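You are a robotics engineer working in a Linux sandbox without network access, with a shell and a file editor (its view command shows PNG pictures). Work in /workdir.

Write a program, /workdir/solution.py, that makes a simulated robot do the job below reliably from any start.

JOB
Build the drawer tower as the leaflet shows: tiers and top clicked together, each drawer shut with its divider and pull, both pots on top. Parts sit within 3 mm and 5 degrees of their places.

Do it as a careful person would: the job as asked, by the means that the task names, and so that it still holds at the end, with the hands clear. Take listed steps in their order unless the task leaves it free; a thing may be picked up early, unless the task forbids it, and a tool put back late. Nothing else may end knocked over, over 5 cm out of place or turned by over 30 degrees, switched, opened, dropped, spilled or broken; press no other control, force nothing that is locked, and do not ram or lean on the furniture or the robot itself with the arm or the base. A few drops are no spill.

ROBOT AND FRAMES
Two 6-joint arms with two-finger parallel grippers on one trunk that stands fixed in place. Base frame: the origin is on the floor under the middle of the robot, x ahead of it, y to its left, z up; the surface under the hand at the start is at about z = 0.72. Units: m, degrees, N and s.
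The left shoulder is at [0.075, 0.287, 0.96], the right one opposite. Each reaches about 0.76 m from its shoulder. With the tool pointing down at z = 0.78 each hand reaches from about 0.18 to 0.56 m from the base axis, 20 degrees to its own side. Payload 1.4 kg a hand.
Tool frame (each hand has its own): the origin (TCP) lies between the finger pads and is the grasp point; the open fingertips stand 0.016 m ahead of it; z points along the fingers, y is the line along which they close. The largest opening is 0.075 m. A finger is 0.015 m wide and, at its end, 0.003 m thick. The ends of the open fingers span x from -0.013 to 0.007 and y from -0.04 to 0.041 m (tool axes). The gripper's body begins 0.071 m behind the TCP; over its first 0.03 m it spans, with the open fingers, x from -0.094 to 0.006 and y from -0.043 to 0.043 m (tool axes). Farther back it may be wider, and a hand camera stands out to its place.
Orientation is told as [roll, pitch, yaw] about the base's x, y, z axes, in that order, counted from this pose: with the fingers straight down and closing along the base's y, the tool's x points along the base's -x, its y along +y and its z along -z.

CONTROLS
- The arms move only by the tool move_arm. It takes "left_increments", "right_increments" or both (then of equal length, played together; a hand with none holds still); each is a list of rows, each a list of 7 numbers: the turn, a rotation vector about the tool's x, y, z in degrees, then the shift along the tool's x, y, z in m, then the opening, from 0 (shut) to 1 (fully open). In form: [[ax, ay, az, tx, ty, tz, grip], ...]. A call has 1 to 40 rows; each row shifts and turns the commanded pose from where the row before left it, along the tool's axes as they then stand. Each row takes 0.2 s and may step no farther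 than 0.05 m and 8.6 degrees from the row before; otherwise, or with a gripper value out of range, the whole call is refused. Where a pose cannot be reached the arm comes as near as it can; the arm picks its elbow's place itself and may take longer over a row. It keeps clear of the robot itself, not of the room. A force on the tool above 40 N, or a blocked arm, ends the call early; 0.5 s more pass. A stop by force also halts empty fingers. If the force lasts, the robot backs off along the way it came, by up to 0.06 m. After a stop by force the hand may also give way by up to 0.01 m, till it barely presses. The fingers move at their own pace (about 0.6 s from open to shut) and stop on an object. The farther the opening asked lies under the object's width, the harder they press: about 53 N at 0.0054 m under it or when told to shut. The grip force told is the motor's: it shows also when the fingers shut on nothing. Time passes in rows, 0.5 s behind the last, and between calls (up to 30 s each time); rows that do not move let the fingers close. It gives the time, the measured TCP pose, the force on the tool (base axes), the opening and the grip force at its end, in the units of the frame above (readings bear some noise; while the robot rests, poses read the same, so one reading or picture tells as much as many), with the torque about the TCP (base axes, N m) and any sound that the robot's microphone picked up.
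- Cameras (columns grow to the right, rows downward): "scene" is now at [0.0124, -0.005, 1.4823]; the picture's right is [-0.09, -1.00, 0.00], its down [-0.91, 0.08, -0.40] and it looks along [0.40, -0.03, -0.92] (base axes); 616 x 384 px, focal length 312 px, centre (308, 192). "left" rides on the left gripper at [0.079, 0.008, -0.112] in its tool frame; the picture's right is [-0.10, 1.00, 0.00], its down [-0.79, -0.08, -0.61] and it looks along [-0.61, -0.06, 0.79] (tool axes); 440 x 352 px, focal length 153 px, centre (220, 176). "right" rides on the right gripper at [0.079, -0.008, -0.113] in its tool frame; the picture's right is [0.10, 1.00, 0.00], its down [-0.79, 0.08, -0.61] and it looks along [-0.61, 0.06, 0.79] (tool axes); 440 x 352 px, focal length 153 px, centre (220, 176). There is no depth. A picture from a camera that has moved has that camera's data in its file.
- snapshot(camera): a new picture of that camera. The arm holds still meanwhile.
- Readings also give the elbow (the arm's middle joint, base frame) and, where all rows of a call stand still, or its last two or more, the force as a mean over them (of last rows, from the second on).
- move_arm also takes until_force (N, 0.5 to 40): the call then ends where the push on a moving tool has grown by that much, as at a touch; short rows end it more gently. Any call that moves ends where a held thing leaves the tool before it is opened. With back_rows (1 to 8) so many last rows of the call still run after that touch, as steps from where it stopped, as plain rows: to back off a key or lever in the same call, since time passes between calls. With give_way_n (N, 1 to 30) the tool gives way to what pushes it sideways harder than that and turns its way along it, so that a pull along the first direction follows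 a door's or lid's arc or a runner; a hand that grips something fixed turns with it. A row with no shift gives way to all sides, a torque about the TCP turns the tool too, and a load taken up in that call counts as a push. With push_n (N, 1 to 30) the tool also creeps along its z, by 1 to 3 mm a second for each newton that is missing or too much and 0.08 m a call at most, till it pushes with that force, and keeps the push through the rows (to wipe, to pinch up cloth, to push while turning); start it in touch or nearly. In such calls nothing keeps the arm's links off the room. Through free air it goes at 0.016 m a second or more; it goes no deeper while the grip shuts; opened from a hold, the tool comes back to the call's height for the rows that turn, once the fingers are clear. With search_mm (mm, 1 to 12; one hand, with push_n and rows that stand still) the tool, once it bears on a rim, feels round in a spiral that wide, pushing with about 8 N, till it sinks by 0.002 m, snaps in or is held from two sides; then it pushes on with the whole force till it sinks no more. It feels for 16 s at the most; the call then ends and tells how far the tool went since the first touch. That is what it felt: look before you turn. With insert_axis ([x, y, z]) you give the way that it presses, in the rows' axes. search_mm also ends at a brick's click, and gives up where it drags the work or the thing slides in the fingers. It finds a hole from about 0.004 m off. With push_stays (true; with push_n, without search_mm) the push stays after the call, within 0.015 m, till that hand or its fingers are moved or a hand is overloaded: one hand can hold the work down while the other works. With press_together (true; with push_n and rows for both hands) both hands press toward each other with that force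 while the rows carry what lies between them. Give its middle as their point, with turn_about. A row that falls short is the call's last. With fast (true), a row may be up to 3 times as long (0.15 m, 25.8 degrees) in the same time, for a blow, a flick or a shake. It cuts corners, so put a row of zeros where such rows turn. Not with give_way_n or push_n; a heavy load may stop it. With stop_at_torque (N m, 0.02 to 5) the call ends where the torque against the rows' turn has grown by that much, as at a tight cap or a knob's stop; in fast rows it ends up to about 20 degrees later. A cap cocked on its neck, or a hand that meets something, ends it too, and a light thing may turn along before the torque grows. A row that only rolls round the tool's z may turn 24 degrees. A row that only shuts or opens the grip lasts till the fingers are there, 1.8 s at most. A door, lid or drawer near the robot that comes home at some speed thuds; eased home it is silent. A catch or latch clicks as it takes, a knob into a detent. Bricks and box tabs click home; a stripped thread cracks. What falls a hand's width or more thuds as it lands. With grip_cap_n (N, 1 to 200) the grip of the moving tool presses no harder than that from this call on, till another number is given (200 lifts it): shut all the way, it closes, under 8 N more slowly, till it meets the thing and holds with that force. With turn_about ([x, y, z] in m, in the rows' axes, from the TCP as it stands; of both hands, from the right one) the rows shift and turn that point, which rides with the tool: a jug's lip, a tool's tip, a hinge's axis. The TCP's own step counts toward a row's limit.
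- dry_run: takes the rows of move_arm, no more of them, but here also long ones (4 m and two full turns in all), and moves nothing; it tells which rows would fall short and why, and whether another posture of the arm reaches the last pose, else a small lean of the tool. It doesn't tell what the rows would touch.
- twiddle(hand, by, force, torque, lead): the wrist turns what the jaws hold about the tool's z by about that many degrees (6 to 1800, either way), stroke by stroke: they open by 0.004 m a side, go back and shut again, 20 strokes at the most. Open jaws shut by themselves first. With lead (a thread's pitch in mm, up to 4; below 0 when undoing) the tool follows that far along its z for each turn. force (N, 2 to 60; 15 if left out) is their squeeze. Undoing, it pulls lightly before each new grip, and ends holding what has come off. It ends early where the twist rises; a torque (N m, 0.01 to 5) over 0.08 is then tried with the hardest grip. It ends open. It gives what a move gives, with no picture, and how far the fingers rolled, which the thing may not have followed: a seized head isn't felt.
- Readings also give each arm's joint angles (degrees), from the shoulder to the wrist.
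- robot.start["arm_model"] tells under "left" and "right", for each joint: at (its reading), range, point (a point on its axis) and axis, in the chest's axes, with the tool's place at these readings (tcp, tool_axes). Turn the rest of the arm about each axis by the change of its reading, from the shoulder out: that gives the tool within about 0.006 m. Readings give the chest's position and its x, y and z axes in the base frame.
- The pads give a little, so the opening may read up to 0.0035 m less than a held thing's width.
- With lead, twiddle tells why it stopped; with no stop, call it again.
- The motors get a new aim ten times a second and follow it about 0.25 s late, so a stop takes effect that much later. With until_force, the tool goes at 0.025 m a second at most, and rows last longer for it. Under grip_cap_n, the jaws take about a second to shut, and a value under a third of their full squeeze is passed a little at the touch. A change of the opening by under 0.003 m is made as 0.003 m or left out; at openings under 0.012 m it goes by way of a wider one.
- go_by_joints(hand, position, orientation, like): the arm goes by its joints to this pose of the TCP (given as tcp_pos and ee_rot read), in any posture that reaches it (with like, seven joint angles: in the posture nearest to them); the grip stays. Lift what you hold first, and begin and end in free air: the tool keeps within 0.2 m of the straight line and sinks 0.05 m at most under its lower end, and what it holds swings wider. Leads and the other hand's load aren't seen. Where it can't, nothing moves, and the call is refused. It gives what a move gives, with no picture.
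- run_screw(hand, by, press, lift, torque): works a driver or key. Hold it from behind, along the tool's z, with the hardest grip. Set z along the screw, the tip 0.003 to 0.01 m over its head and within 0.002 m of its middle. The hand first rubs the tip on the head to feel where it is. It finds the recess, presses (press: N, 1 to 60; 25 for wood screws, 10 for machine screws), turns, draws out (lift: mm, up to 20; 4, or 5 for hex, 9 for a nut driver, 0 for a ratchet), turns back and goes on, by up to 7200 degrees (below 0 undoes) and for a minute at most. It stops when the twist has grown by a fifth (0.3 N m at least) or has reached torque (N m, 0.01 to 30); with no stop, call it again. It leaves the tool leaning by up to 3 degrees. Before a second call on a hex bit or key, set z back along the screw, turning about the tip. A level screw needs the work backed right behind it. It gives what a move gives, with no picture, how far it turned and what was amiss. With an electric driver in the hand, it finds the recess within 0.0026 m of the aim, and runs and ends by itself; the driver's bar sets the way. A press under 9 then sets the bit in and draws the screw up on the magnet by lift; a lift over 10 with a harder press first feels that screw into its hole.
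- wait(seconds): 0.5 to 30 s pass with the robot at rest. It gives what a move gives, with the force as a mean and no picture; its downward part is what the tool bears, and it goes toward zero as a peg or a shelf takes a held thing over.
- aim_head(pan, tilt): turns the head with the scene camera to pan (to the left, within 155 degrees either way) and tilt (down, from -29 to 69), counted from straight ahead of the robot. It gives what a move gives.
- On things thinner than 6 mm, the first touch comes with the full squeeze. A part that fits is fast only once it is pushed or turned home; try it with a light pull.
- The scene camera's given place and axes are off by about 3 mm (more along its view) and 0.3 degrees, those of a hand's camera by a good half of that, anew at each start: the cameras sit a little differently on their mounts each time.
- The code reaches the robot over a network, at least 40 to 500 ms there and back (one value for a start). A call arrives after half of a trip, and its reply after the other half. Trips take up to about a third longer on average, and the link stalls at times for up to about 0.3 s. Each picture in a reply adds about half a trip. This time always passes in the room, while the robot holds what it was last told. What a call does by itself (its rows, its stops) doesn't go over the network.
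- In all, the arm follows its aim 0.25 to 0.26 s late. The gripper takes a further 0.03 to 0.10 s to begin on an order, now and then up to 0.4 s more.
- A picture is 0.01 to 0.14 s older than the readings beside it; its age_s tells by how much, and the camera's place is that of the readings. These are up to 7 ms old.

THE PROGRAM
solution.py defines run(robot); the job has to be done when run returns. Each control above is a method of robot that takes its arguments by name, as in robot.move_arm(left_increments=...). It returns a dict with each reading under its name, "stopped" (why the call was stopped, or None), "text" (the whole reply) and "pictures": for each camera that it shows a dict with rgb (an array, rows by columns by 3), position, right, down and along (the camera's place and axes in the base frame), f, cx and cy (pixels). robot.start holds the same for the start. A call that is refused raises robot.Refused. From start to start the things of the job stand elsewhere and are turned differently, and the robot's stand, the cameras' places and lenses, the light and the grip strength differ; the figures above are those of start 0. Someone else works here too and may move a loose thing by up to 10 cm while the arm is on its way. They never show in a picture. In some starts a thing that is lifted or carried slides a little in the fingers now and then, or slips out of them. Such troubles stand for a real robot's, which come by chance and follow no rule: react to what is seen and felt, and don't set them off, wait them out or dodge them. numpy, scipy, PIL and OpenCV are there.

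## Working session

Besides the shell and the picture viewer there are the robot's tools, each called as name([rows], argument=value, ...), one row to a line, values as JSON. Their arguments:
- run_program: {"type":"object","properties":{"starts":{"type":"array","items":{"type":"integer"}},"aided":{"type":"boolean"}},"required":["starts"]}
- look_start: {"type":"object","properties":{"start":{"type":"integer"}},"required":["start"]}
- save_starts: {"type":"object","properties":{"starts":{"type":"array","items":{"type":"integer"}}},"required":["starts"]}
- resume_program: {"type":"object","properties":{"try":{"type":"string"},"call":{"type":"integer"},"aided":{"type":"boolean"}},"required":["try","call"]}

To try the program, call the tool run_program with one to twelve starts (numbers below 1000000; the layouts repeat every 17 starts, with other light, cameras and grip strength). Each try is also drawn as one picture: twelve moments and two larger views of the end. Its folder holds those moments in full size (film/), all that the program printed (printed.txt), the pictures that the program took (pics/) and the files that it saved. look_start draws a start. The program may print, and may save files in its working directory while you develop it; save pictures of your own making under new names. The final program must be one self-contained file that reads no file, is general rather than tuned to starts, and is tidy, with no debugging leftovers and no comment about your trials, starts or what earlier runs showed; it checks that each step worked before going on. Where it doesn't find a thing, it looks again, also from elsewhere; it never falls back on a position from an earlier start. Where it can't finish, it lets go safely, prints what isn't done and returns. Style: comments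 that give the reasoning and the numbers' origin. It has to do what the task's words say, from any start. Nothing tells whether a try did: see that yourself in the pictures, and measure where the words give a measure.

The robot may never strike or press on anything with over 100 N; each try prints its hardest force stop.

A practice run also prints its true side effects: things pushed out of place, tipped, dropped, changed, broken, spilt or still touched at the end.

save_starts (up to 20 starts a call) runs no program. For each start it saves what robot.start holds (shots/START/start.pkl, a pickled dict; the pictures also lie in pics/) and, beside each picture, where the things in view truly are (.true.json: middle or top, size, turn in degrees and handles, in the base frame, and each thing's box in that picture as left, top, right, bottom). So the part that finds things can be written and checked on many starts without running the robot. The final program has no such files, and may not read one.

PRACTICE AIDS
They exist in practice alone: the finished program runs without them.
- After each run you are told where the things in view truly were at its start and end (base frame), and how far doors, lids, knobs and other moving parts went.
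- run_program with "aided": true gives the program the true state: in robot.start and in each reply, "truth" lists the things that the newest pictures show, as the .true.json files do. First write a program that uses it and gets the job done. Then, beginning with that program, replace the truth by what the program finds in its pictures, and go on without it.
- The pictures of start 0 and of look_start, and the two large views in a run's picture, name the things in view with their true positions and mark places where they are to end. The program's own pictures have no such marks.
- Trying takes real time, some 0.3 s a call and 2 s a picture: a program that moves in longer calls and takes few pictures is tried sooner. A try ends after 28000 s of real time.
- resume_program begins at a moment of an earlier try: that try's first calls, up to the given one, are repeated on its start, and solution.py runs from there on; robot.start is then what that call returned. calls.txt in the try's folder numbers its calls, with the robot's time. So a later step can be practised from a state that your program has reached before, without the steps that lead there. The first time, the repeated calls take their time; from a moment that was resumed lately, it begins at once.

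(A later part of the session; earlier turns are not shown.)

```bash
cd /workdir; python3 build.py final; cp solution.py sol_062.py; nproc; (nohup python3 t24.py 'range(17)' '[0,1]' > t24.out 2>&1 &); cat src/10_geometry.py src/20_shapes.py src/25_belief.py
```

```text
2
"""Builds the drawer tower in the leaflet's order: for each tier its drawer, pull and divider and then
the next tier, last the top tray and the two pots. At the end each drawer is pushed shut.

The arms' readings are off by more than the fits allow, and the forces they tell are mostly friction.
So each step goes by sight: every picture refines one joint estimate of the parts' poses and of the arms'
errors. A step counts as done once it has been seen or heard to be; else it is taken up again.
"""

import contextlib
import functools
import itertools
import operator
from collections import namedtuple
from types import SimpleNamespace

import cv2
import numpy as np
from scipy.linalg import block_diag
from scipy.spatial import ConvexHull
from scipy.spatial.transform import Rotation

MM = 1e-3
DEG = np.pi / 180
first_of = operator.itemgetter(0)  # options are tuples with their cost or score first


# ---------------------------------------------------------------------------------------------
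# Poses are 4 x 4 matrices. A small motion is (shift, turn) in base axes, about the pose's origin.
# ---------------------------------------------------------------------------------------------

def turn(vector):
    return cv2.Rodrigues(np.asarray(vector, float))[0]


def turn_of(matrix):
    return Rotation.from_matrix(matrix).as_rotvec()


def pose(position=(0, 0, 0), axes=None):
    T = np.eye(4)
    T[:3, 3] = position
    if axes is not None:
        T[:3, :3] = axes
    return T


def upright(x, y, z, yaw=0.0):
    return pose((x, y, z), turn((0, 0, yaw)))


def inverse(T):
    return pose(-T[:3, :3].T @ T[:3, 3], T[:3, :3].T)


def moved(T, motion):
    return pose(T[:3, 3] + motion[:3], turn(motion[3:]) @ T[:3, :3])


def lifted(T, height):
    return pose(T[:3, 3] + (0, 0, height), T[:3, :3])


def motion_to(goal, T):
    return np.r_[goal[:3, 3] - T[:3, 3], turn_of(goal[:3, :3] @ T[:3, :3].T)]


def distances(poses, T):
    return np.linalg.norm(poses[..., :3, 3] - T[:3, 3], axis=-1)


def carry(T, points):
    return points @ T[:3, :3].T + T[:3, 3]


def yaw_of(T):
    return np.arctan2(T[1, 0] - T[0, 1], T[0, 0] + T[1, 1])


def tilt_of(T):
    return np.arccos(np.clip(T[2, 2], -1, 1))


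def wrapped(angle):
    return (angle + np.pi) % (2 * np.pi) - np.pi


def unit(v):
    return v / np.maximum(np.linalg.norm(v, axis=-1, keepdims=True), 1e-12)


def squared_up(matrix):
    """The rotation nearest to a matrix of rounded readings."""
    U, _, V = np.linalg.svd(matrix)
    return U @ V


def skew(v):
    return np.array([[0, -v[2], v[1]], [v[2], 0, -v[0]], [-v[1], v[0], 0]])


def lever(offset):
    """Turns a small motion about one origin into the same motion about an origin that far away."""
    matrix = np.eye(6)
    matrix[:3, 3:] = -skew(offset)
    return matrix


def spread(mm, degrees):
    """Standard deviations along and about three axes."""
    return np.r_[np.ones(3) * mm * MM, np.ones(3) * degrees * DEG]


def alongside(T, other, mm, degrees):
    return (np.abs(motion_to(T, other)) < spread(mm, degrees)).all()


def turned_about(point, vector):
    R = turn(vector)
    return pose(point - R @ point, R)


# ---------------------------------------------------------------------------------------------
# Shapes, in mm. A part's origin is the middle of its underside, its front is -y. The sizes were
# measured on close-up pictures of the parts from several sides.
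# ---------------------------------------------------------------------------------------------

def box(x0, x1, y0, y1, z0, z1):
    return np.array(list(itertools.product((x0, x1), (y0, y1), (z0, z1))), float)


def both_sides(*boxes):
    return list(boxes) + [(-b[1], -b[0]) + b[2:] for b in boxes]


def square_frame(x, y, inner, outer, z0, z1):
    return [(x - outer, x - inner, y - outer, y + outer, z0, z1), (x + inner, x + outer, y - outer, y + outer, z0, z1),
            (x - inner, x + inner, y - outer, y - inner, z0, z1), (x - inner, x + inner, y + inner, y + outer, z0, z1)]


def circle(radius, z, count, x=0.0, y=0.0):
    angles = np.arange(count) * 2 * np.pi / count
    return np.c_[x + radius * np.cos(angles), y + radius * np.sin(angles), np.full(count, z)]


class Solid:
    """A union of convex lumps, each given by its corners: hides what is behind it, and collides."""

    def __init__(self, lumps):
        self.lumps = [np.asarray(lump, float) * MM for lump in lumps]
        faces = [np.unique(ConvexHull(lump).equations.round(7), axis=0) for lump in self.lumps]
        most = max(map(len, faces))
        self.planes = np.array([np.resize(f, (most, 4)) for f in faces])
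        corners = np.vstack(self.lumps)
        self.low, self.high = corners.min(0), corners.max(0)
        self.middle = (self.low + self.high) / 2
        self.radius = np.linalg.norm(corners - self.middle, axis=1).max()

    def distance(self, points):
        """How far each point lies outside (never more than the true distance)."""
        return (self.planes[..., :3] @ points.T + self.planes[..., 3:]).max(1).min(0)

    def hit(self, origin, rays):
        """For unit rays: how far the first face is (inf for a miss), and its normal."""
        normals = self.planes[..., :3]
        height = normals @ origin + self.planes[..., 3]
        slope = normals @ rays.T
        with np.errstate(divide='ignore', invalid='ignore'):
            depth = -height[..., None] / slope
        entering = np.where(slope < 0, depth, -np.inf)
        near = entering.max(1)
        near[(near > np.where(slope >= 0, depth, np.inf).min(1)) | (near < 0)] = np.inf
        lump, index = near.argmin(0), np.arange(len(rays))
        return near[lump, index], normals[lump, entering[lump, :, index].argmax(1)]

    def skin(self, spacing):
        """Points along the lumps' edges and across their faces."""
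        points = []
        for lump in self.lumps:
            for face in ConvexHull(lump).simplices:
                for a, b in itertools.combinations(lump[face], 2):
                    points.append(np.linspace(a, b, int(np.linalg.norm(b - a) / spacing) + 2))
        points = np.vstack(points)
        return points[np.unique((points / spacing * 1.5).round(), axis=0, return_index=True)[1]]


class Shape(Solid):
    """A solid with points along its outer edges, each with the normals of the two faces that meet
    there and the radius to which the edge is rounded. Turned by its period, it is the same again."""

    def __init__(self, boxes, spacing, rounding=0.0, rims=(), lumps=(), posts=(), period=360):
        super().__init__([box(*b[:6]) for b in boxes] + list(lumps))
        edges = []
        limits = np.array([b[:6] for b in boxes], float).reshape(-1, 3, 2)
        for b, axis, i, j in itertools.product(range(len(boxes)), range(3), (0, 1), (0, 1)):
            u, v = [k for k in range(3) if k != axis]
            first, second = np.eye(3)[u] * (2 * i - 1), np.eye(3)[v] * (2 * j - 1)
            low, high = limits[b, axis]
            count = max(1, int((high - low) / spacing))
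            points = np.zeros((count, 3))
            points[:, axis] = low + (high - low) * (np.arange(count) + 0.5) / count
            points[:, u], points[:, v] = limits[b, u, i], limits[b, v, j]
            # An edge of one box is an edge of the whole only where no other box adjoins it.
            for offset in (first - second, second - first, first + second):
                probe = (points + 0.05 * offset)[:, None]
                points = points[~((probe > limits[..., 0]) & (probe < limits[..., 1])).all(2).any(1)]
            radius = boxes[b][6] if len(boxes[b]) > 6 else rounding
            edges += [np.r_[p, first, second, radius] for p in points]
        for x, y, z, radius, outward, up in rims:
            for d in circle(1, 0, int(2 * np.pi * radius / spacing)):
                edges.append(np.r_[d * radius + (x, y, z), d * outward, 0, 0, up, rounding])
        # A cylinder's outline is that of a square post with its four edges rounded all the way.
        for radius, height in posts:
            for a, b, z in itertools.product((-1, 1), (-1, 1), np.arange(spacing, height - 1, spacing)):
                edges.append(np.r_[a * radius, b * radius, z, a, 0, 0, 0, b, 0, radius])
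        edges = np.array(edges)
        self.points, self.rounding = edges[:, :3] * MM, edges[:, 9] * MM
        self.first, self.second = edges[:, 3:6], edges[:, 6:9]
        self.outline, self.period = self.skin(8 * MM), period * DEG


def nearest_alike(shape, T, other):
    """Of the poses that a shape's symmetry makes the same as T, the one nearest to the other."""
    return T @ upright(0, 0, 0, shape.period * np.round(yaw_of(inverse(T) @ other) / shape.period))


TABLE_TOP, BOARD_TOP = 0.72, 0.726  # the work board is 6 mm thick
TIER = Shape(both_sides((43, 52, -62, 62, 6.7, 44)) + [(-52, 52, -62, 62, 0, 6.7), (-43, 43, 57.5, 62, 6.7, 44)], 3, 0.3,
             lumps=[box(x - 2, x + 2, y - 2, y + 2, 44, 50) for x in (-47.5, 47.5) for y in (-45, 55)])
DRAWER = Shape(both_sides((39.4, 42.4, -59.4, 59.4, 4, 35), (11, 39.4, -59.4, -56.4, 4, 35),
                          (35.4, 39.4, 7, 10, 4, 32), (35.4, 39.4, 14, 17, 4, 32))
               + [(-42.4, 42.4, -59.4, 59.4, 0, 4), (-39.4, 39.4, 56.4, 59.4, 4, 35), (-11, 11, -59.4, -56.4, 4, 15.5)],
               3, 0.3)
TRAY = Shape(both_sides((49, 52, -62, 62, 9, 21)) + square_frame(20, -28, 20.6, 22.8, 9, 15)
             + [(-52, 52, -62, 62, 0, 9), (-49, 49, -62, -59, 9, 21), (-49, 49, 59, 62, 9, 21)], 3, 0.3,
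             rims=[(-20, 28, 15, 22.7, -1, 1), (-20, 28, 15, 24.9, 1, 1)])
PULL = Shape([(-8, 8, -12, 2, 0, 18.5, 1.5), (-15, 15, 2, 5, 0, 19.5), (-10.5, 10.5, 5, 9, 0, 19.5),
              (-15, 15, 9, 12, 0, 19.5)], 1.3, 0.7)
DIVIDER = Shape([(-39, 39, -1.5, 1.5, 0, 30)], 1.5, 0.3, period=180)
POT = Shape(square_frame(0, 0, 17, 20, 3, 34) + [(-20, 20, -20, 20, 0, 3)], 2, 0.3, period=90)
CUP = Shape([], 2, 0.3, rims=[(0, 0, 60, 22, 1, 1), (0, 0, 60, 19, -1, 1), (0, 0, 0, 22, 1, -1)], posts=[(22, 60)],
            lumps=[np.vstack([circle(22, 0, 16), circle(22, 60, 16)])], period=1)
HOLDER = Shape([(-30, 30, -7, -2, 0, 9), (-30, 30, 2, 7, 0, 9)], 3)


def finger_slice(z, back, thickness):
    return [(x, y, z) for x in (back, 7) for y in (0, thickness)]


# The gripper in its tool frame: a finger (its pad at y = 0) is a blade that widens and thickens
# toward its root. Behind the fingers come their slide, the motor, and the camera on its stalk.
FINGER_SLICES = [finger_slice(16, -8.5, 3), finger_slice(-12, -33, 8.5), finger_slice(-40, -60, 19),
                 finger_slice(-50, -94, 23), finger_slice(-71, -94, 23)]
FINGERS = {side: Solid([np.array(a + b) * (1, side, 1) for a, b in zip(FINGER_SLICES, FINGER_SLICES[1:])])
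           for side in (-1, 1)}
PALM = Solid([box(-94, 7, -43, 43, -101, -63), box(-80, -8, -36, 36, -215, -101)])
STALK = Solid([box(64, 100, -24, 24, -135, -98), box(-8, 70, -12, 12, -150, -115)])
# The plate that carries both arms, in the base frame.
PLATE = Solid([box(-70, 160, -415, 415, 782, 850)])
# Where the leaflet may be, counted from the middle of the board with x toward its far edge.
LEAFLET = Solid([[(x + lean, y, z) for x in (205, 400) for y in (-260, 260) for lean, z in ((0, 0), (70, 300))]])


# ---------------------------------------------------------------------------------------------
# The belief: a Kalman filter over the poses of all parts and the errors of arms and cameras.
# ---------------------------------------------------------------------------------------------

class Belief:
    """One vector with one covariance, so that a picture of one thing corrects all that is tied to it."""

    def __init__(self):
        self.values, self.covariance, self.frames = np.zeros(0), np.zeros((0, 0)), []

    def enrol(self, frame, deviations):
        slot = len(self.values) + np.arange(len(deviations))
        self.values = np.r_[self.values, np.zeros(len(slot))]
        self.covariance = block_diag(self.covariance, np.diag(deviations ** 2))
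        self.frames.append(frame)
        return slot

    def set(self, values):
        self.values = values
        for frame in sorted(self.frames, key=Frame.depth):
            frame.refresh()

    def snapshot(self):
        return self.values, self.covariance.copy(), [(frame.anchor, frame.carrier) for frame in self.frames]

    def restore(self, snapshot):
        values, covariance, anchors = snapshot
        self.covariance = covariance.copy()
        for frame, (anchor, carrier) in zip(self.frames, anchors):
            frame.anchor, frame.carrier = anchor, carrier
        self.set(values)

    def mix(self, slot, rows, noise):
        """The errors in a slot become these combinations of all errors, plus fresh noise."""
        self.covariance[slot] = rows @ self.covariance
        self.covariance[:, slot] = self.covariance @ rows.T
        self.covariance[slot, slot] += noise ** 2


class Frame:
    """An estimated pose that rides on a carrier (None for the base). Its errors are counted along
    and about its own axes; its jacobian tells how it moves with each value of the belief."""

    def __init__(self, belief, anchor, deviations, carrier=None):
        self.belief, self.anchor, self.carrier = belief, anchor, carrier
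        self.slot = belief.enrol(self, deviations)

    def depth(self):
        return self.carrier.depth() + 1 if self.carrier else 0

    def rides_on(self, other):
        return self.carrier is other or (self.carrier is not None and self.carrier.rides_on(other))

    def refresh(self):
        error = self.belief.values[self.slot]
        self.local = self.anchor @ pose(error[:3], turn(error[3:]))
        self.pose = self.carrier.pose @ self.local if self.carrier else self.local
        self.jacobian = self.share_of(self.carrier)
        self.jacobian[:3, self.slot[:3]] = self.jacobian[3:, self.slot[3:]] = self.pose[:3, :3]

    def share_of(self, other):
        if other is None:
            return np.zeros((6, len(self.belief.values)))
        return lever(self.pose[:3, 3] - other.pose[:3, 3]) @ other.jacobian

    def against(self, other):
        """The jacobian of this frame's motion as seen from the other."""
        return self.jacobian - self.share_of(other)

    def put(self, T, deviations, carrier=None, remembered=0.0):
        """Sets the frame at pose T on a carrier. Along the axes marked in remembered, T derives from
        the estimate so far and inherits its errors."""
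        rows = np.kron(np.eye(2), T[:3, :3].T) @ self.against(carrier)
        self.belief.mix(self.slot, rows * (np.ones(6) * remembered)[:, None], deviations)
        self.anchor, self.carrier = inverse(carrier.pose) @ T if carrier else T, carrier
        values = self.belief.values.copy()
        values[self.slot] = 0
        self.belief.set(values)

    def loosen(self, deviations):
        self.belief.covariance[self.slot, self.slot] += deviations ** 2

    def doubt(self, other):
        """The standard deviations of its motion as seen from the other frame, in base axes."""
        rows = self.against(other)
        return np.sqrt(np.einsum('ij,ij->i', rows @ self.belief.covariance, rows))


class Thing(Frame):
    """A part of the kit, or a fixed thing that is only in the way."""

    def __init__(self, belief, name, shape, colour):
        super().__init__(belief, np.eye(4), np.zeros(6))
        self.name, self.shape, self.colour = name, shape, colour
        self.found = self.examined = self.built = self.home = False
        self.lead = 0.0  # the evidence so far that it does not stand turned half round
        self.tries = 0  # at pushing it home
        self.losses = 0  # how often its place was not known; from the second time on, it may have fallen

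    @property
    def solid(self):
        return self.shape, self.pose, self.colour

    @property
    def fallen(self):
        """Whether it is loose and does not stand on the board."""
        return self.found and not self.carrier and (tilt_of(self.pose) > DEG or abs(self.pose[2, 3] - BOARD_TOP) > MM)

    def body(self):
        """The part on which it rests in the end, if it has been built in; else itself."""
        return self.carrier.body() if isinstance(self.carrier, Thing) else self

    def forget(self, upset=False):
        self.found = self.examined = False
        self.losses += 2 if upset else 1
        self.put(self.pose, np.zeros(6))

    def turn_nearest_to(self, T):
        self.put(nearest_alike(self.shape, self.pose, T), np.zeros(6), self.carrier, remembered=1)
```

```bash
cd /workdir; cat src/30_vision.py
```

```text
# ---------------------------------------------------------------------------------------------
# Vision: the edges of the known shapes are laid over the edges in the pictures.
# ---------------------------------------------------------------------------------------------

# Each colour as (ln red/green, ln blue/green), which shading leaves alone.
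COLOURS = {'board': (-0.21, 0.23), 'purple': (0.13, 0.51), 'pink': (0.51, 0.28), 'teal': (-0.75, -0.04),
           'yellow': (0.14, -1.02), 'blue': (-0.62, 0.56), 'orange': (0.66, -0.88), 'green': (-1.05, -0.96),
           'grey': (-0.02, 0.00), 'wood': (0.20, -0.38)}
EDGE_NOISE = 0.5  # px; several times the grain's effect, as neighbouring points share their errors
EDGE_SLACK = 0.45 * MM  # how far a true edge may lie from the drawn one; it counts from close by
SHAPE_NOISE = spread(0.15, 0.1)  # no picture tells a pose better than the shapes are known
SIZE_NOISE = 0.6 * MM  # of a shape's apparent radius, which is all that tells its distance


def sigmoid(x):
    return 1 / (1 + np.exp(-np.clip(x, -30, 30)))


def lookup(image, pixels, method=cv2.INTER_LINEAR):
    shape = pixels.shape[:-1]
    pixels = pixels.reshape(-1, shape[-1], 2).astype(np.float32)
    values = cv2.remap(image, pixels, None, method, borderMode=cv2.BORDER_REPLICATE)
    return values.reshape(shape + image.shape[2:])


def camera_pose(picture):
    return pose(picture['position'], squared_up(np.array([picture['right'], picture['down'], picture['along']]).T))


class View:
    """A picture, with the frame of its camera, the hands in it and the share of each colour in each pixel."""

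    def __init__(self, picture, frame, hands):
        self.rgb, self.frame = np.asarray(picture['rgb'], np.float32), frame
        self.hands = [(solid, inverse(frame.pose) @ T) for solid, T, _ in hands]
        self.f, self.centre = picture['f'], np.array([picture['cx'], picture['cy']]) - 0.5
        self.smooth = cv2.GaussianBlur(self.rgb, (0, 0), 0.7)
        self.slopes = [cv2.Sobel(self.smooth, -1, *order) / 8 for order in ((1, 0), (0, 1))]
        logs = np.log(self.smooth + 4)
        self.chroma = np.dstack([logs[..., 0] - logs[..., 1], logs[..., 2] - logs[..., 1]])

    def light_on(self, board_pixels):
        """The colour cast and the exposure, from pixels of which most show the board; None if too few do."""
        columns, rows = board_pixels.astype(int).T
        casts, levels, cast = self.chroma[rows, columns] - COLOURS['board'], self.smooth[rows, columns, 1], 0
        for width in (0.22, 0.12, 0.08):
            near = np.linalg.norm(casts - cast, axis=1) < width
            if near.sum() < 25:
                return None
            cast = np.median(casts[near], 0).astype(np.float32)
        return cast, np.median(levels[near])

    def sort_colours(self, cast, level):
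        chroma = self.chroma - cast
        # Gloss bleaches a colour, so it may lie anywhere on a stretch of its line from grey.
        odds = {}
        for name, colour in COLOURS.items():
            colour = np.float32(colour)
            least, most = (1, 1) if name in ('grey', 'wood') else (0.8, 1.2) if name == 'board' else (0.65, 2)
            along = np.clip(chroma @ colour / (colour @ colour), least, most)
            miss = ((chroma - along[..., None] * colour) ** 2).sum(2)
            odds[name] = 1 / (miss + 0.004) ** 3
        total = sum(odds.values())
        self.share = {name: value / total for name, value in odds.items()}
        self.share['grey'] *= sigmoid((self.smooth[..., 1] / level - 0.7) * 12)  # the gripper is grey too, but dark

    @property
    def eye(self):
        return self.frame.pose[:3, 3]

    def local(self, points):
        return (points - self.eye) @ self.frame.pose[:3, :3]

    def project(self, points):
        local = self.local(points)
        return local[..., :2] / np.maximum(local[..., 2:], 1e-3) * self.f + self.centre

    def rays(self, pixels):
        return unit(np.c_[(pixels - self.centre) / self.f, np.ones(len(pixels))]) @ self.frame.pose[:3, :3].T

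    def on_level(self, pixels, z):
        rays = self.rays(pixels)
        return self.eye + rays * (z - self.eye[2]) / np.minimum(rays[:, 2:], -1e-3)

    def pixel_size(self, point):
        return np.linalg.norm(point - self.eye) / self.f

    def inside(self, pixels, border=4):
        return ((pixels > border) & (pixels < np.array(self.rgb.shape[1::-1]) - 1 - border)).all(-1)

    def first_hits(self, pixels, solids):
        """Per pixel: the depth, the index among solids (one past them for a hand) and the normal of the nearest surface."""
        rays, hands = self.rays(pixels), [(solid, self.frame.pose @ T, None) for solid, T in self.hands]
        depth, owner, normal = np.full(len(rays), np.inf), np.full(len(rays), -1), np.zeros((len(rays), 3))
        for index, (solid, T, _) in enumerate(solids + hands):
            offset = carry(T, solid.middle) - self.eye
            near = np.flatnonzero(offset @ offset - (rays @ offset).clip(0) ** 2 < solid.radius ** 2)
            if len(near):
                d, n = solid.hit(carry(inverse(T), self.eye), rays[near] @ T[:3, :3])
                closer = d < depth[near]
                near = near[closer]
                depth[near], owner[near], normal[near] = d[closer], min(index, len(solids)), n[closer] @ T[:3, :3].T
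        return depth, owner, normal


class Edges:
    """The edge points that a view should show of a thing at pose T, among other solids."""

    def __init__(self, view, thing, T, others, most=None):
        self.view, self.thing, shape = view, thing, thing.shape
        chosen = slice(None, None, max(1, len(shape.points) // most) if most else 1)
        first, second, radius = shape.first[chosen], shape.second[chosen], shape.rounding[chosen, None]
        axis = shape.points[chosen] - radius * (first + second)
        sight = unit(carry(inverse(T), view.eye) - axis)
        a, b = (first * sight).sum(1, keepdims=True), (second * sight).sum(1, keepdims=True)
        # With one face turned away the edge is an outline, which touches the rounding at a tangent;
        # with both in sight it is a crease, seen at the rounding's middle.
        outline = a * b < 0
        outward = unit(np.where(outline, np.abs(b) * first + np.abs(a) * second, first + second))
        self.points, self.tangents, self.outline = axis + radius * outward, np.cross(first, second), outline[:, 0]
        pixels, self.normals, stretch = self.drawn(T)
        side = ((view.project(carry(T, self.points + 1e-4 * outward)) - pixels) * self.normals).sum(1)
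        self.tangents[side < 0] *= -1  # so that each normal in the picture points away from the thing
        self.normals[side < 0] *= -1
        local = view.local(carry(T, self.points))
        reach = np.linalg.norm(local, axis=1)
        keep = (np.maximum(a, b)[:, 0] > 0.02) & (self.outline | (radius[:, 0] < 1 * MM))
        keep &= view.inside(pixels) & (local[:, 2] > 0.02) & (stretch * reach / view.f > 0.3)
        self.slack = np.hypot(1, EDGE_SLACK * view.f / np.maximum(local[:, 2], 0.02))  # the unit of misses, in px
        self.select(keep)
        pixels, reach = pixels[keep], reach[keep]

        solids = [(shape, T, thing.colour)] + others
        probes = pixels[None] + np.array([-2.0, -0.8, 0.8, 2.0, 0.0])[:, None, None] * self.normals
        depth, owner, normal = view.first_hits(probes.reshape(-1, 2), solids)
        depth, owner, normal = depth.reshape(5, -1), owner.reshape(5, -1), normal.reshape(5, -1, 3)
        colours = np.array([str(colour) for _, _, colour in solids] + ['None'])[owner]
        same = colours == thing.colour
        self.border = self.outline & same[1] & ~same[2] & ~same[3]
        self.pale = (thing.colour == 'blue') & ~np.isin(colours[3], ('None', 'wood', 'blue'))
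        self.alone = np.all([(owner[i] == owner[i + 1]) & (np.linalg.norm(normal[i] - normal[i + 1], axis=1) < 0.6)
                             for i in (0, 2)], 0)
        # What stands in front may lie a little elsewhere than believed, so keep off its borders.
        self.select((depth[4] > reach - 2.5 * MM) & ~((owner > 0) & (depth < reach - 3 * MM)).any(0))

    def __len__(self):
        return len(self.points)

    def select(self, keep):
        for name in ('points', 'tangents', 'normals', 'outline', 'slack', 'border', 'pale', 'alone'):
            if hasattr(self, name):
                setattr(self, name, getattr(self, name)[keep])

    def own(self, pixels):
        """The share of the thing's colour. Before a bright part, a thin strip of blue pales to that of the board."""
        share = lookup(self.view.share[self.thing.colour], pixels)
        return share + self.pale[:, None] * lookup(self.view.share['board'], pixels) if self.pale.any() else share

    def drawn(self, T):
        """Where the points fall in the picture, the edges' normals there, and px per m along them."""
        pixels = self.view.project(carry(T, self.points))
        along = self.view.project(carry(T, self.points + 1e-4 * self.tangents)) - pixels
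        return pixels, unit(along)[:, ::-1] * (1, -1), np.linalg.norm(along, axis=1) / 1e-4

    def scores(self, T, shifts):
        """How well the picture bears out pose T with each of many shifts, from 0 to about 1."""
        if len(self) < 4:
            return np.zeros(len(shifts))
        pixels = self.view.project(carry(T, self.points)[:, None] + shifts)
        normals = self.drawn(T)[1][:, None]
        slope = sum(lookup(s, pixels) * normals[..., k, None] for k, s in enumerate(self.view.slopes))
        strength = np.minimum(np.linalg.norm(slope, axis=2) / 8, 1)
        within = self.own(pixels - 1.5 * normals)
        contrast = (within - self.own(pixels + 1.5 * normals))[self.border].sum(0) / max(self.border.sum(), 10)
        return 0.6 * contrast + 0.5 * (strength * within).mean(0)

    def measure(self, reach):
        """Finds each point's edge within reach, as the steepest step in colour."""
        pixels, self.normals, _ = self.drawn(self.thing.pose)
        offsets = np.arange(-reach - 0.75, reach + 0.76, 0.25)
        across = self.normals * self.slack[:, None]
        line = pixels[:, None] + offsets[:, None] * across[:, None]
        along = (self.normals[:, ::-1] * (-1, 1))[:, None]
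        profile = sum(lookup(self.view.rgb, line + k * along, cv2.INTER_CUBIC) for k in (-1, 0, 1)) / 3
        steep = np.linalg.norm(profile[:, 4:] - profile[:, :-4], axis=2)
        offsets, line = offsets[3:-3], line[:, 3:-3]
        before, peak, after = steep[:, :-2], steep[:, 1:-1], steep[:, 2:]
        step = 1.5 * self.normals[:, None]
        within, without = self.own(line - step), self.own(line + step)
        fitting = np.where(self.border[:, None], within * (1.25 - without), np.maximum(within, without)) + 0.02
        merit = (peak > before) * (peak >= after) * np.minimum(peak, 30) * fitting
        merit *= np.exp(-1.2 * (offsets / reach) ** 2)
        best = np.arange(len(pixels)), merit.argmax(1)
        a, b, c = before[best], peak[best], after[best]
        offset = offsets[best[1]] + 0.125 * (a - c) / np.minimum(a - 2 * b + c, -1e-6)
        self.found = pixels + offset[:, None] * across
        self.weights = (merit[best] > 0) * np.clip((b - 5) / 15, 0, 1) * np.minimum(2 * fitting[best], 1)
        # A thin wall's edges could be taken for each other, so wide searches use the borders alone.
        self.weights *= np.where(self.border, 1, 0.4 if reach < 2 else 0.03) * np.where(self.alone, 1, 0.4)

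    def misses(self):
        """The points' misses, and their change with a motion of the thing against the camera."""
        view, T = self.view, self.thing.pose
        world = carry(T, self.points)
        local, normals = view.local(world), self.normals / self.slack[:, None]
        pull = np.c_[normals, -(normals * local[:, :2]).sum(1) / local[:, 2]] * view.f / local[:, 2:]
        pull = pull @ view.frame.pose[:3, :3].T
        return ((view.project(world) - self.found) * normals).sum(1), np.c_[pull, np.cross(world - T[:3, 3], pull)]

    def hits(self):
        return (np.abs(self.misses()[0]) < 0.9) & (self.weights > 0.04)

    def support(self):
        """The share of the border points that lie on an edge of the right colour."""
        return self.hits()[self.border].sum() / max(self.border.sum(), 1)

    def inner_support(self):
        """The same for all points but those on a thin wall's inner edges, which blur into each other."""
        chosen = self.border | self.alone
        return self.hits()[chosen].sum() / max(chosen.sum(), 1)

    def evidence(self):
        """For comparing poses: points on an edge count for a pose, the others against it."""
        return (self.hits() * (1.5 - np.abs(self.misses()[0])) - 0.5).sum()


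def search(view, things, others, pivot, radius, turns, reluctance=0.0):
    """Tries the things together at a grid of shifts in the pivot's xy plane and at turns about its z;
    the farthest lose the reluctance from their score. Returns the best score and its transform."""
    pitch = 1.5 * view.pixel_size(pivot[:3, 3])
    axis = np.arange(-int(radius / pitch), int(radius / pitch) + 1) * pitch
    shifts = np.array([(x, y, 0) for x in axis for y in axis if np.hypot(x, y) <= radius]) @ pivot[:3, :3].T
    results, drawn_at = [], np.inf
    for angle in turns:
        spin = turned_about(pivot[:3, 3], angle * pivot[:3, 2])
        poses = [spin @ thing.pose for thing in things]
        if abs(angle - drawn_at) > 9 * DEG:
            solids = [(thing.shape, T, thing.colour) for thing, T in zip(things, poses)]
            sets = [Edges(view, thing, poses[i], solids[:i] + solids[i + 1:] + others, 300)
                    for i, thing in enumerate(things)]
            drawn_at = angle
        scores = sum(edges.scores(T, shifts) * len(edges) for edges, T in zip(sets, poses))
        scores = scores / max(1, sum(map(len, sets)))
        scores = scores - reluctance * ((shifts ** 2).sum(1) / radius ** 2 + (angle / max(*turns, DEG)) ** 2)
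        results.append((scores.max(), pose(shifts[scores.argmax()]) @ spin))
    return max(results, key=first_of)


class Patch:
    """Where a view shows a colour, and where that says little: behind the solids, before one of the
    same colour, and before whatever lies beyond the board."""

    def __init__(self, view, colour, solids, off_board):
        rows, columns = view.rgb.shape[:2]
        pixels = np.dstack(np.meshgrid(np.arange(0, columns, 2), np.arange(0, rows, 2))).reshape(-1, 2)
        depth, owner, _ = view.first_hits(pixels, solids)
        vague = np.where(owner < 0, off_board(view.on_level(pixels, BOARD_TOP)) > 0,
                         np.array([other == colour for _, _, other in solids] + [False])[owner])
        self.view, self.known = view, np.c_[np.minimum(depth, 9), vague].reshape(-1, (columns + 1) // 2, 2).astype(np.float32)
        self.gap = cv2.distanceTransform((view.share[colour] < 0.5).astype(np.uint8), cv2.DIST_L2, 5)

    def misfit(self, points):
        """For each row of points: how badly they keep within the patch, and how little of it they fill."""
        pixels, reach = self.view.project(points), np.linalg.norm(points - self.view.eye, axis=-1)
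        known = lookup(self.known, pixels / 2, cv2.INTER_NEAREST)
        hidden = (reach > known[..., 0] + 2 * MM) | ~self.view.inside(pixels, 0)
        size = reach / self.view.f
        outside = np.where(hidden, 0.4, np.log1p(lookup(self.gap, pixels) * size / (2 * MM)) + 0.3 * known[..., 1])
        shown = ~hidden[..., None]
        middle = (pixels * shown).sum(1, keepdims=True) / (shown.sum(1, keepdims=True) + 1e-6)
        offsets = (pixels - middle) * size[..., None] * shown
        extent = offsets.swapaxes(1, 2) @ offsets / points.shape[1] + (2 * MM) ** 2 * np.eye(2)
        return outside.mean(1) - 0.2 * np.log(np.linalg.det(extent))


def tumble(patches, shape, middles):
    """Turns the shape any way at each of these places, and jiggles each try, ever more gently, into
    the patches. Returns the best poses that are unlike each other."""
    random, count = np.random.default_rng(0), len(middles)
    points = random.permutation(shape.outline)[:80] - shape.middle
    turns, costs = Rotation.random(count, random).as_matrix(), np.full(count, np.inf)
    starts, middles = middles, middles.copy()
    for size in np.geomspace(0.5, 0.02, 70):
        new_turns = Rotation.from_rotvec(random.normal(0, size, (count, 3)) * random.random((count, 1))).as_matrix() @ turns
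        new_middles = middles + random.normal(0, size * (shape.radius / 2 + 0.015), (count, 3)) * random.random((count, 1))
        world = points @ new_turns.swapaxes(1, 2) + new_middles[:, None]
        new_costs = sum(patch.misfit(world) for patch in patches) + np.maximum(TABLE_TOP - world[..., 2].min(1), 0) / 0.01
        better = (new_costs < costs) & (np.linalg.norm(new_middles - starts, axis=1) < 0.7 * shape.radius + 0.015)
        turns[better], middles[better], costs[better] = new_turns[better], new_middles[better], new_costs[better]
    poses = []
    for i in np.argsort(costs):
        T = pose(middles[i] - turns[i] @ shape.middle, turns[i])
        if len(poses) < 24 and not any(alongside(T, nearest_alike(shape, other, T), 0.4 * shape.radius / MM, 20)
                                       for other in poses):
            poses.append(T)
    return poses


def fit(views, things, solids_besides, reach, guesses=None):
    """Updates the belief so that the things' drawn edges lie on the seen ones, sought within a reach (px)
    that shrinks. A guess is a transform that a search found for a thing; it only sets where the fit
    starts. Returns the Edges of each thing in each view."""
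    belief = views[0].frame.belief
    prior, covariance = belief.values, belief.covariance
    reaches = [px for px in (6, 4, 3, 2, 1.5, 1) if px <= reach]

    def update(terms):
        H, g = np.zeros_like(covariance), np.zeros_like(prior)
        for view, thing, stiffness, slope in terms:
            rows = thing.against(view.frame)
            H += rows.T @ stiffness @ rows
            g += rows.T @ slope
        system = np.eye(len(prior)) + covariance @ H
        belief.set(prior + np.linalg.solve(system, covariance @ (H @ (belief.values - prior) - g)))
        return system

    if guesses:
        stiffness = np.diag(spread(1, 1) ** -2)
        update([(views[0], thing, stiffness, -stiffness @ motion_to(guess @ thing.pose, thing.pose))
                for thing, guess in guesses.items()])
    for stage, reach in enumerate(reaches):
        if stage in (0, len(reaches) - 2):
            sets = [Edges(view, thing, thing.pose, solids_besides([thing])) for view in views for thing in things]
            sets = [edges for edges in sets if len(edges)]
        for edges in sets:
            edges.measure(reach)
        for softness in (0.6, 0.3, 0.25):
            terms = []
            for edges in sets:
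                miss, rows = edges.misses()
                weighted = rows.T * edges.weights / (1 + (miss / (softness * reach)) ** 2) / EDGE_NOISE ** 2
                depth = np.r_[edges.thing.pose[:3, 3] - edges.view.eye, 0, 0, 0] * SIZE_NOISE / edges.thing.shape.radius
                damping = np.linalg.inv(np.eye(6) + weighted @ rows @ (np.diag(SHAPE_NOISE ** 2) + np.outer(depth, depth)))
                terms.append((edges.view, edges.thing, damping @ weighted @ rows, damping @ weighted @ miss))
            system = update(terms)
    posterior = np.linalg.solve(system, covariance)
    belief.covariance = (posterior + posterior.T) / 2
    return sets
```

```bash
cd /workdir; cat src/40_arm.py
```

```text
# ---------------------------------------------------------------------------------------------
# The arms. "Angles" are those of the links, which differ from what the motors read.
# ---------------------------------------------------------------------------------------------

JOINTS = [0, 1, 3, 4, 5, 6]  # of the seven readings, the third belongs to no joint
FINGERS_DOWN = np.diag([-1.0, 1.0, -1.0])
FULL_OPENING = 0.075
# Measured in free air: how far friction keeps each motor behind its aim, the play between motor and
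# link to either side (only the unloaded first joint shows it), the trunk's lean, and how far each
# joint gives per metre that the gripper's weight has of leverage on it.
LAG = np.array([0.16, 0.33, 0.25, 0.2, 0.22, 0.25]) * DEG
PLAY = np.array([0.13, 0, 0, 0, 0, 0]) * DEG
LEAN = np.array([0, -1.1 * DEG, 0])
SAG = np.array([0, 0.7, 1.5, 5, 10, 10]) * DEG
STIFFNESS = np.array([75, 75, 75, 11.5, 11.5, 11.5])  # N m a radian, from pressing on the board
GRIPPER_WEIGHT_AT = np.array([-0.03, 0, -0.11])
UNEXPLAINED = np.array([0.07, 0.04, 0.06, 0.1, 0.1, 0.15]) * DEG  # what that model leaves, anew after a move
# The gripper as the robot sees it when it keeps clear of itself; this and trunk_gaps are fitted to dry_run.
KEPT_OFF = Solid([box(-89, 7, -65, 65, -130, -41), box(-45, 8, -48, 48, -41, 16), box(0, 93, -19, 19, -139, -109)]).skin(0.02)


def trunk_gaps(tools):
    """How far each tool pose is from where the robot stops short of its plate or of an arm's foot."""
    x, y, z = (KEPT_OFF @ tools[:, :3, :3].swapaxes(1, 2) + tools[:, None, :3, 3]).T
    plate = np.max([x - 0.16, np.abs(y) - 0.435, 0.782 - z, z - 0.863], 0)
    foot = np.maximum(np.hypot(x - 0.06, np.abs(y) - 0.3) - 0.062, 0.8 - z)
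    return np.minimum(plate, foot).min(0)


class Chain:
    """The arm's kinematics, for many sets of angles at once."""

    def __init__(self, start, side):
        model = start['arm_model'][side]
        chest = pose(start['chest position'], np.array(start['chest axes']).T)
        self.zero, self.limits = np.radians(model['at'])[JOINTS], np.radians(model['range'])[JOINTS]
        self.points = carry(chest, np.array(model['point'])[JOINTS])
        self.axes = unit(np.array(model['axis'])[JOINTS] @ chest[:3, :3].T)
        self.tool = chest @ pose(model['tcp'], squared_up(np.array(model['tool_axes']).T))
        self.twists = np.array([np.r_[np.c_[skew(axis), np.cross(point, axis)], [np.zeros(4)]]
                                for axis, point in zip(self.axes, self.points)])

    def forward(self, angles):
        """The tool's poses, and their motion with each joint."""
        change = (angles - self.zero)[..., None, None]
        steps = np.eye(4) + np.sin(change) * self.twists + (1 - np.cos(change)) * (self.twists @ self.twists)
        for joint in range(1, 6):
            steps[..., joint, :, :] = steps[..., joint - 1, :, :] @ steps[..., joint, :, :]
        T = steps[..., 5, :, :] @ self.tool
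        axes = (steps[..., :3, :3] @ self.axes[:, :, None])[..., 0]
        points = (steps[..., :3, :3] @ self.points[:, :, None])[..., 0] + steps[..., :3, 3]
        return T, np.concatenate([np.cross(axes, T[..., None, :3, 3] - points), axes], -1).swapaxes(-1, -2)

    def usual_angles(self, goals):
        """A start for solve: elbow up, the wrist straight, turned and rolled toward the goals."""
        wrist = goals[:, :3, 3] - 0.15 * goals[:, :3, 2] - self.points[0]
        home = self.tool[:3, 3] - self.points[0]
        angles = np.tile(np.radians([0, 30, 85, 60, 90, 0]), (len(goals), 1))
        angles[:, 0] = self.zero[0] + self.axes[0, 2] * (np.arctan2(wrist[:, 1], wrist[:, 0]) - np.arctan2(*home[1::-1]))
        T, jacobian = self.forward(angles)
        left = T[:, :3, :3].swapaxes(1, 2) @ goals[:, :3, :3]
        sense = (jacobian[:, 3:, 5] * T[:, :3, 2]).sum(1)
        angles[:, 5] = sense * np.arctan2(left[:, 1, 0] - left[:, 0, 1], left[:, 0, 0] + left[:, 1, 1])
        return angles

    def solve(self, goals, near=None):
        """The angles for each goal, and whether they meet it."""
        angles = self.usual_angles(goals) if near is None else np.ones((len(goals), 1)) * near
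        unsolved = np.arange(len(goals))
        for _ in range(16):
            T, jacobian = self.forward(angles[unsolved])
            miss = np.c_[goals[unsolved, :3, 3] - T[:, :3, 3], turn_of(goals[unsolved, :3, :3] @ T[:, :3, :3].swapaxes(1, 2))]
            across = jacobian.swapaxes(1, 2)
            step = np.linalg.solve(across @ jacobian + 1e-5 * np.eye(6), across @ miss[..., None])[..., 0]
            angles[unsolved] += step / np.maximum(np.abs(step).max(1, keepdims=True) / 0.5, 1)
            unsolved = unsolved[np.abs(miss).max(1) > 3e-5]
            if not len(unsolved):
                break
        angles[:, 5] = wrapped(angles[:, 5])
        return angles, ~np.isin(np.arange(len(goals)), unsolved)


class Hand(Frame):
    """Where the tool truly is. Its values: each joint's offset, sag and passing error, and the shift and
    turn of the arm's foot. The deviations are the spread among such arms, measured with their cameras."""

    def __init__(self, belief, chain, motors):
        deviations = np.r_[np.array([0.3, 1, 1, 3, 3, 3]) * DEG, np.array([0, 1.5, 2.5, 2, 3, 3]) * DEG, UNEXPLAINED,
                           spread((8, 5, 4), (0.4, 0.3, 0.3))]
        super().__init__(belief, np.eye(4), deviations)
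        self.chain, self.motors, self.play = chain, motors, np.zeros(6)
        self.barred = []  # tool poses at which the robot stopped short of itself

    def leverage(self, angles):
        T, jacobian = self.chain.forward(angles)
        arm = (T[..., :3, :3] @ GRIPPER_WEIGHT_AT)[..., None]
        return jacobian[..., 4, :] * arm[..., 0, :] - jacobian[..., 3, :] * arm[..., 1, :] - jacobian[..., 2, :]

    def misreading(self, angles):
        """By how much the links' angles exceed the motors', play aside."""
        offset, sag, passing, _ = self.belief.values[self.slot].reshape(4, 6)
        return offset + passing + (SAG + sag) * self.leverage(angles)

    def refresh(self):
        error, foot = self.belief.values[self.slot[18:]], self.chain.points[0]
        self.foot = pose(error[:3]) @ turned_about(foot, LEAN + error[3:])
        self.angles = self.motors + self.play + self.misreading(self.motors)
        T, jacobian = self.chain.forward(self.angles)
        self.pose = self.foot @ T
        self.jacobian = self.share_of(None)
        self.jacobian[:, self.slot] = np.c_[jacobian, jacobian * self.leverage(self.motors), jacobian, lever(T[:3, 3] - foot)]

    def advance(self, track):
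        """Takes note of the motors' angles in the order in which they were passed."""
        travel = 0.0
        for motors in track:
            self.play = np.clip(self.play - (motors - self.motors), -PLAY, PLAY)
            travel += np.abs(motors - self.motors).max()
            self.motors = motors
        kept, slot = np.exp(-travel / (8 * DEG)), self.slot[12:18]
        self.belief.mix(slot, kept * np.eye(len(self.belief.values))[slot], np.sqrt(1 - kept ** 2) * UNEXPLAINED)
        values = self.belief.values.copy()
        values[slot] *= kept
        self.belief.set(values)

    def unsettle(self):
        self.loosen(np.r_[np.zeros(12), 4 * UNEXPLAINED, np.zeros(6)])

    def poses(self, angles):
        return self.foot @ self.chain.forward(angles)[0]

    def solve(self, goals, near=None):
        """The angles for each goal, and how far the motors then stay inside their ranges (-1 out of reach)."""
        angles, met = self.chain.solve(inverse(self.foot) @ np.asarray(goals), near)
        motors, limits = angles - self.misreading(angles), self.chain.limits
        return angles, np.where(met, np.minimum(motors - limits[:, 0], limits[:, 1] - motors).min(1), -1)

    def trunk_room(self, angles):
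        """The gaps to the trunk, up to 5 cm; less near poses where it has proved to be closer."""
        tools, room = self.chain.forward(angles - self.misreading(angles))[0], np.full(len(angles), 0.05)
        near = tools[:, 0, 3] < 0.36
        room[near] = np.minimum(trunk_gaps(tools[near]), 0.05)
        for T in self.barred:
            apart = distances(tools, T) + 0.08 * np.linalg.norm(tools[:, :3, :3] - T[:3, :3], axis=(1, 2))
            room -= np.clip(trunk_gaps(T[None]) + 4 * MM, 4 * MM, 0.06) * np.clip(2 - apart / 0.04, 0, 1)
        return room


class Arm:
    """Moves one arm through given link angles, making up for friction and play."""

    def __init__(self, robot, belief, side):
        self.robot, self.side, self.reply = robot, side, robot.start
        self.chain = Chain(robot.start, side)
        self.hand = Hand(belief, self.chain, self.read_motors())
        self.mount = inverse(self.read_pose()) @ camera_pose(robot.start['pictures'][side])
        self.camera = Frame(belief, self.mount, spread((1.7, 1.7, 2.2), 0.2), self.hand)
        self.held, self.opening = None, FULL_OPENING
        # The aim is what the motors were last told, heading the way each last went (-1 to 1), and
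        # droop what lies between aim and motors besides friction, as from a load.
        self.aim, self.heading, self.droop = self.hand.motors, np.zeros(6), np.zeros(6)
        self.in_step, self.snaps = True, 0
        self.bound_for, self.shunned = None, []  # the angles of its last errand, and of those that came to grief

    def reading(self, name):
        return self.reply[self.side + '_' + name]

    def read_pose(self):
        R = Rotation.from_euler('xyz', self.reading('ee_rot'), degrees=True).as_matrix()
        return pose(self.reading('tcp_pos'), R @ FINGERS_DOWN)

    def read_motors(self):
        """The pose reads finer than the joint angles do, so these are worked out from it."""
        return self.chain.solve(self.read_pose()[None], np.radians(self.reading('joint angles'))[JOINTS])[0][0]

    def note(self, reply, track=()):
        self.reply = reply
        self.snaps += 'snap' in str(reply.get('heard'))
        self.hand.advance([*track, self.read_motors()])

    def solids(self):
        T, half = self.hand.pose, self.reading('gripper_width') / 2
        return [(PALM, T, None), (STALK, T, None)] + [(FINGERS[s], T @ pose((0, s * half, 0)), None) for s in (-1, 1)]

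    def picture(self):
        reply = self.robot.snapshot(camera=self.side)
        picture = reply['pictures'][self.side]
        self.snaps += 'snap' in str(reply.get('heard'))
        tool = camera_pose(picture) @ inverse(self.mount)
        self.hand.advance(self.chain.solve(tool[None], self.hand.motors)[0])
        return picture

    def aims_for(self, path, pace, extra):
        """The motors' aims for a path, cut into rows (which may turn by 8.6 degrees); also the heading at its end."""
        angles, heading, aims = self.hand.angles, self.heading, [self.aim]
        for target, more in zip(path, extra):
            heading = np.clip(heading + (target - angles) / (0.04 * DEG), -1, 1)
            aim = target - self.hand.misreading(target) + (PLAY + LAG) * heading + self.droop + more
            speeds = np.einsum('kij,j->ki', self.chain.forward(np.linspace(aims[-1], aim, 12))[1], aim - aims[-1])
            shift, turning = np.linalg.norm(speeds.reshape(-1, 2, 3), axis=2).max(0)
            count = int(max(shift / pace, max(turning, np.abs(aim - aims[-1]).max()) / (7.5 * DEG))) + 1
            aims += list(np.linspace(aims[-1], aim, count + 1)[1:])
            angles = target
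        return aims[1:], heading

    def increments(self, aims):
        poses = self.chain.forward(np.array([self.aim, *aims]))[0]
        steps = [inverse(a) @ b for a, b in zip(poses, poses[1:])]
        return [np.r_[np.degrees(turn_of(T[:3, :3])), T[:3, 3], self.opening / FULL_OPENING].tolist() for T in steps]

    def follow(self, path, pace=0.04, free=True, extra=None, **options):
        """Goes through a list of angles, pace metres a row at most. Tells whether all rows ran."""
        aims, heading = self.aims_for(path, pace, np.zeros((len(path), 6)) if extra is None else extra)
        for first in range(0, len(aims), 40):
            part = slice(first, first + 40)
            reply = self.robot.move_arm(**{self.side + '_increments': self.increments(aims[part])}, **options)
            if reply['stopped'] or 'out of reach' in reply['text']:
                self.note(reply)
                if "robot's body" in reply['text']:
                    self.hand.barred.append(self.read_pose())
                self.lose_step()
                return False
            self.note(reply, aims[part][:-2] if free else ())
            self.aim = aims[part][-1]
        self.heading = heading
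        if free:
            behind = self.aim - self.hand.motors - LAG * heading - self.droop
            if (np.abs(self.chain.forward(self.aim)[1] @ behind) > spread(25, 5)).any():  # far more than friction explains
                self.lose_step()
                return False
            self.droop += 0.5 * np.clip(behind, -DEG, DEG)
        return True

    def give(self, angles, force, point):
        """How far the joints give when the tool presses down with a force at a point. Aiming that much
        beyond the contact presses straight, where aiming lower would bend the soft wrist aside."""
        T, jacobian = self.chain.forward(angles)
        push = np.array([0, 0, -force])
        return jacobian.T @ np.r_[push, np.cross(point - (self.hand.foot @ T)[:3, 3], push)] / STIFFNESS

    def lose_step(self):
        """After a stop the commanded pose is known only roughly: about where the arm is."""
        self.aim, self.heading, self.droop, self.in_step = self.hand.motors, np.zeros(6), np.zeros(6), False

    def regain_step(self):
        """In free air: go_by_joints takes an absolute pose, which makes the commanded one known again."""
        if not self.in_step:
            self.aim = self.hand.motors
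            T = self.chain.forward(self.aim)[0]
            angles = Rotation.from_matrix(T[:3, :3] @ FINGERS_DOWN).as_euler('xyz', degrees=True)
            with contextlib.suppress(self.robot.Refused):  # as at a joint's limit; it is tried again before the next way
                self.note(self.robot.go_by_joints(hand=self.side, position=T[:3, 3].tolist(), orientation=angles.tolist(),
                                                  like=self.reading('joint angles')))
                self.in_step = True
            self.heading, self.droop = np.zeros(6), np.zeros(6)

    def line(self, *goals, spacing=0.01):
        """The angles for straight lines through these tool poses; None if out of reach."""
        poses = [self.hand.pose]
        for goal in goals:
            start = poses[-1]
            motion = motion_to(goal, start)
            count = int(max(np.linalg.norm(motion[:3]) / spacing, np.linalg.norm(motion[3:]) / (4 * DEG))) + 1
            poses += [moved(start, motion * (i + 1) / count) for i in range(count)]
        angles, margin = self.hand.solve(poses[1:], self.hand.angles)
        return list(angles) if margin.min() > 0 else None

    def grip(self, opening, **options):
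        self.opening = opening
        rows = [[0, 0, 0, 0, 0, 0, opening / FULL_OPENING]]
        self.note(self.robot.move_arm(**{self.side + '_increments': rows}, **options))
        return self.reading('gripper_width')
```

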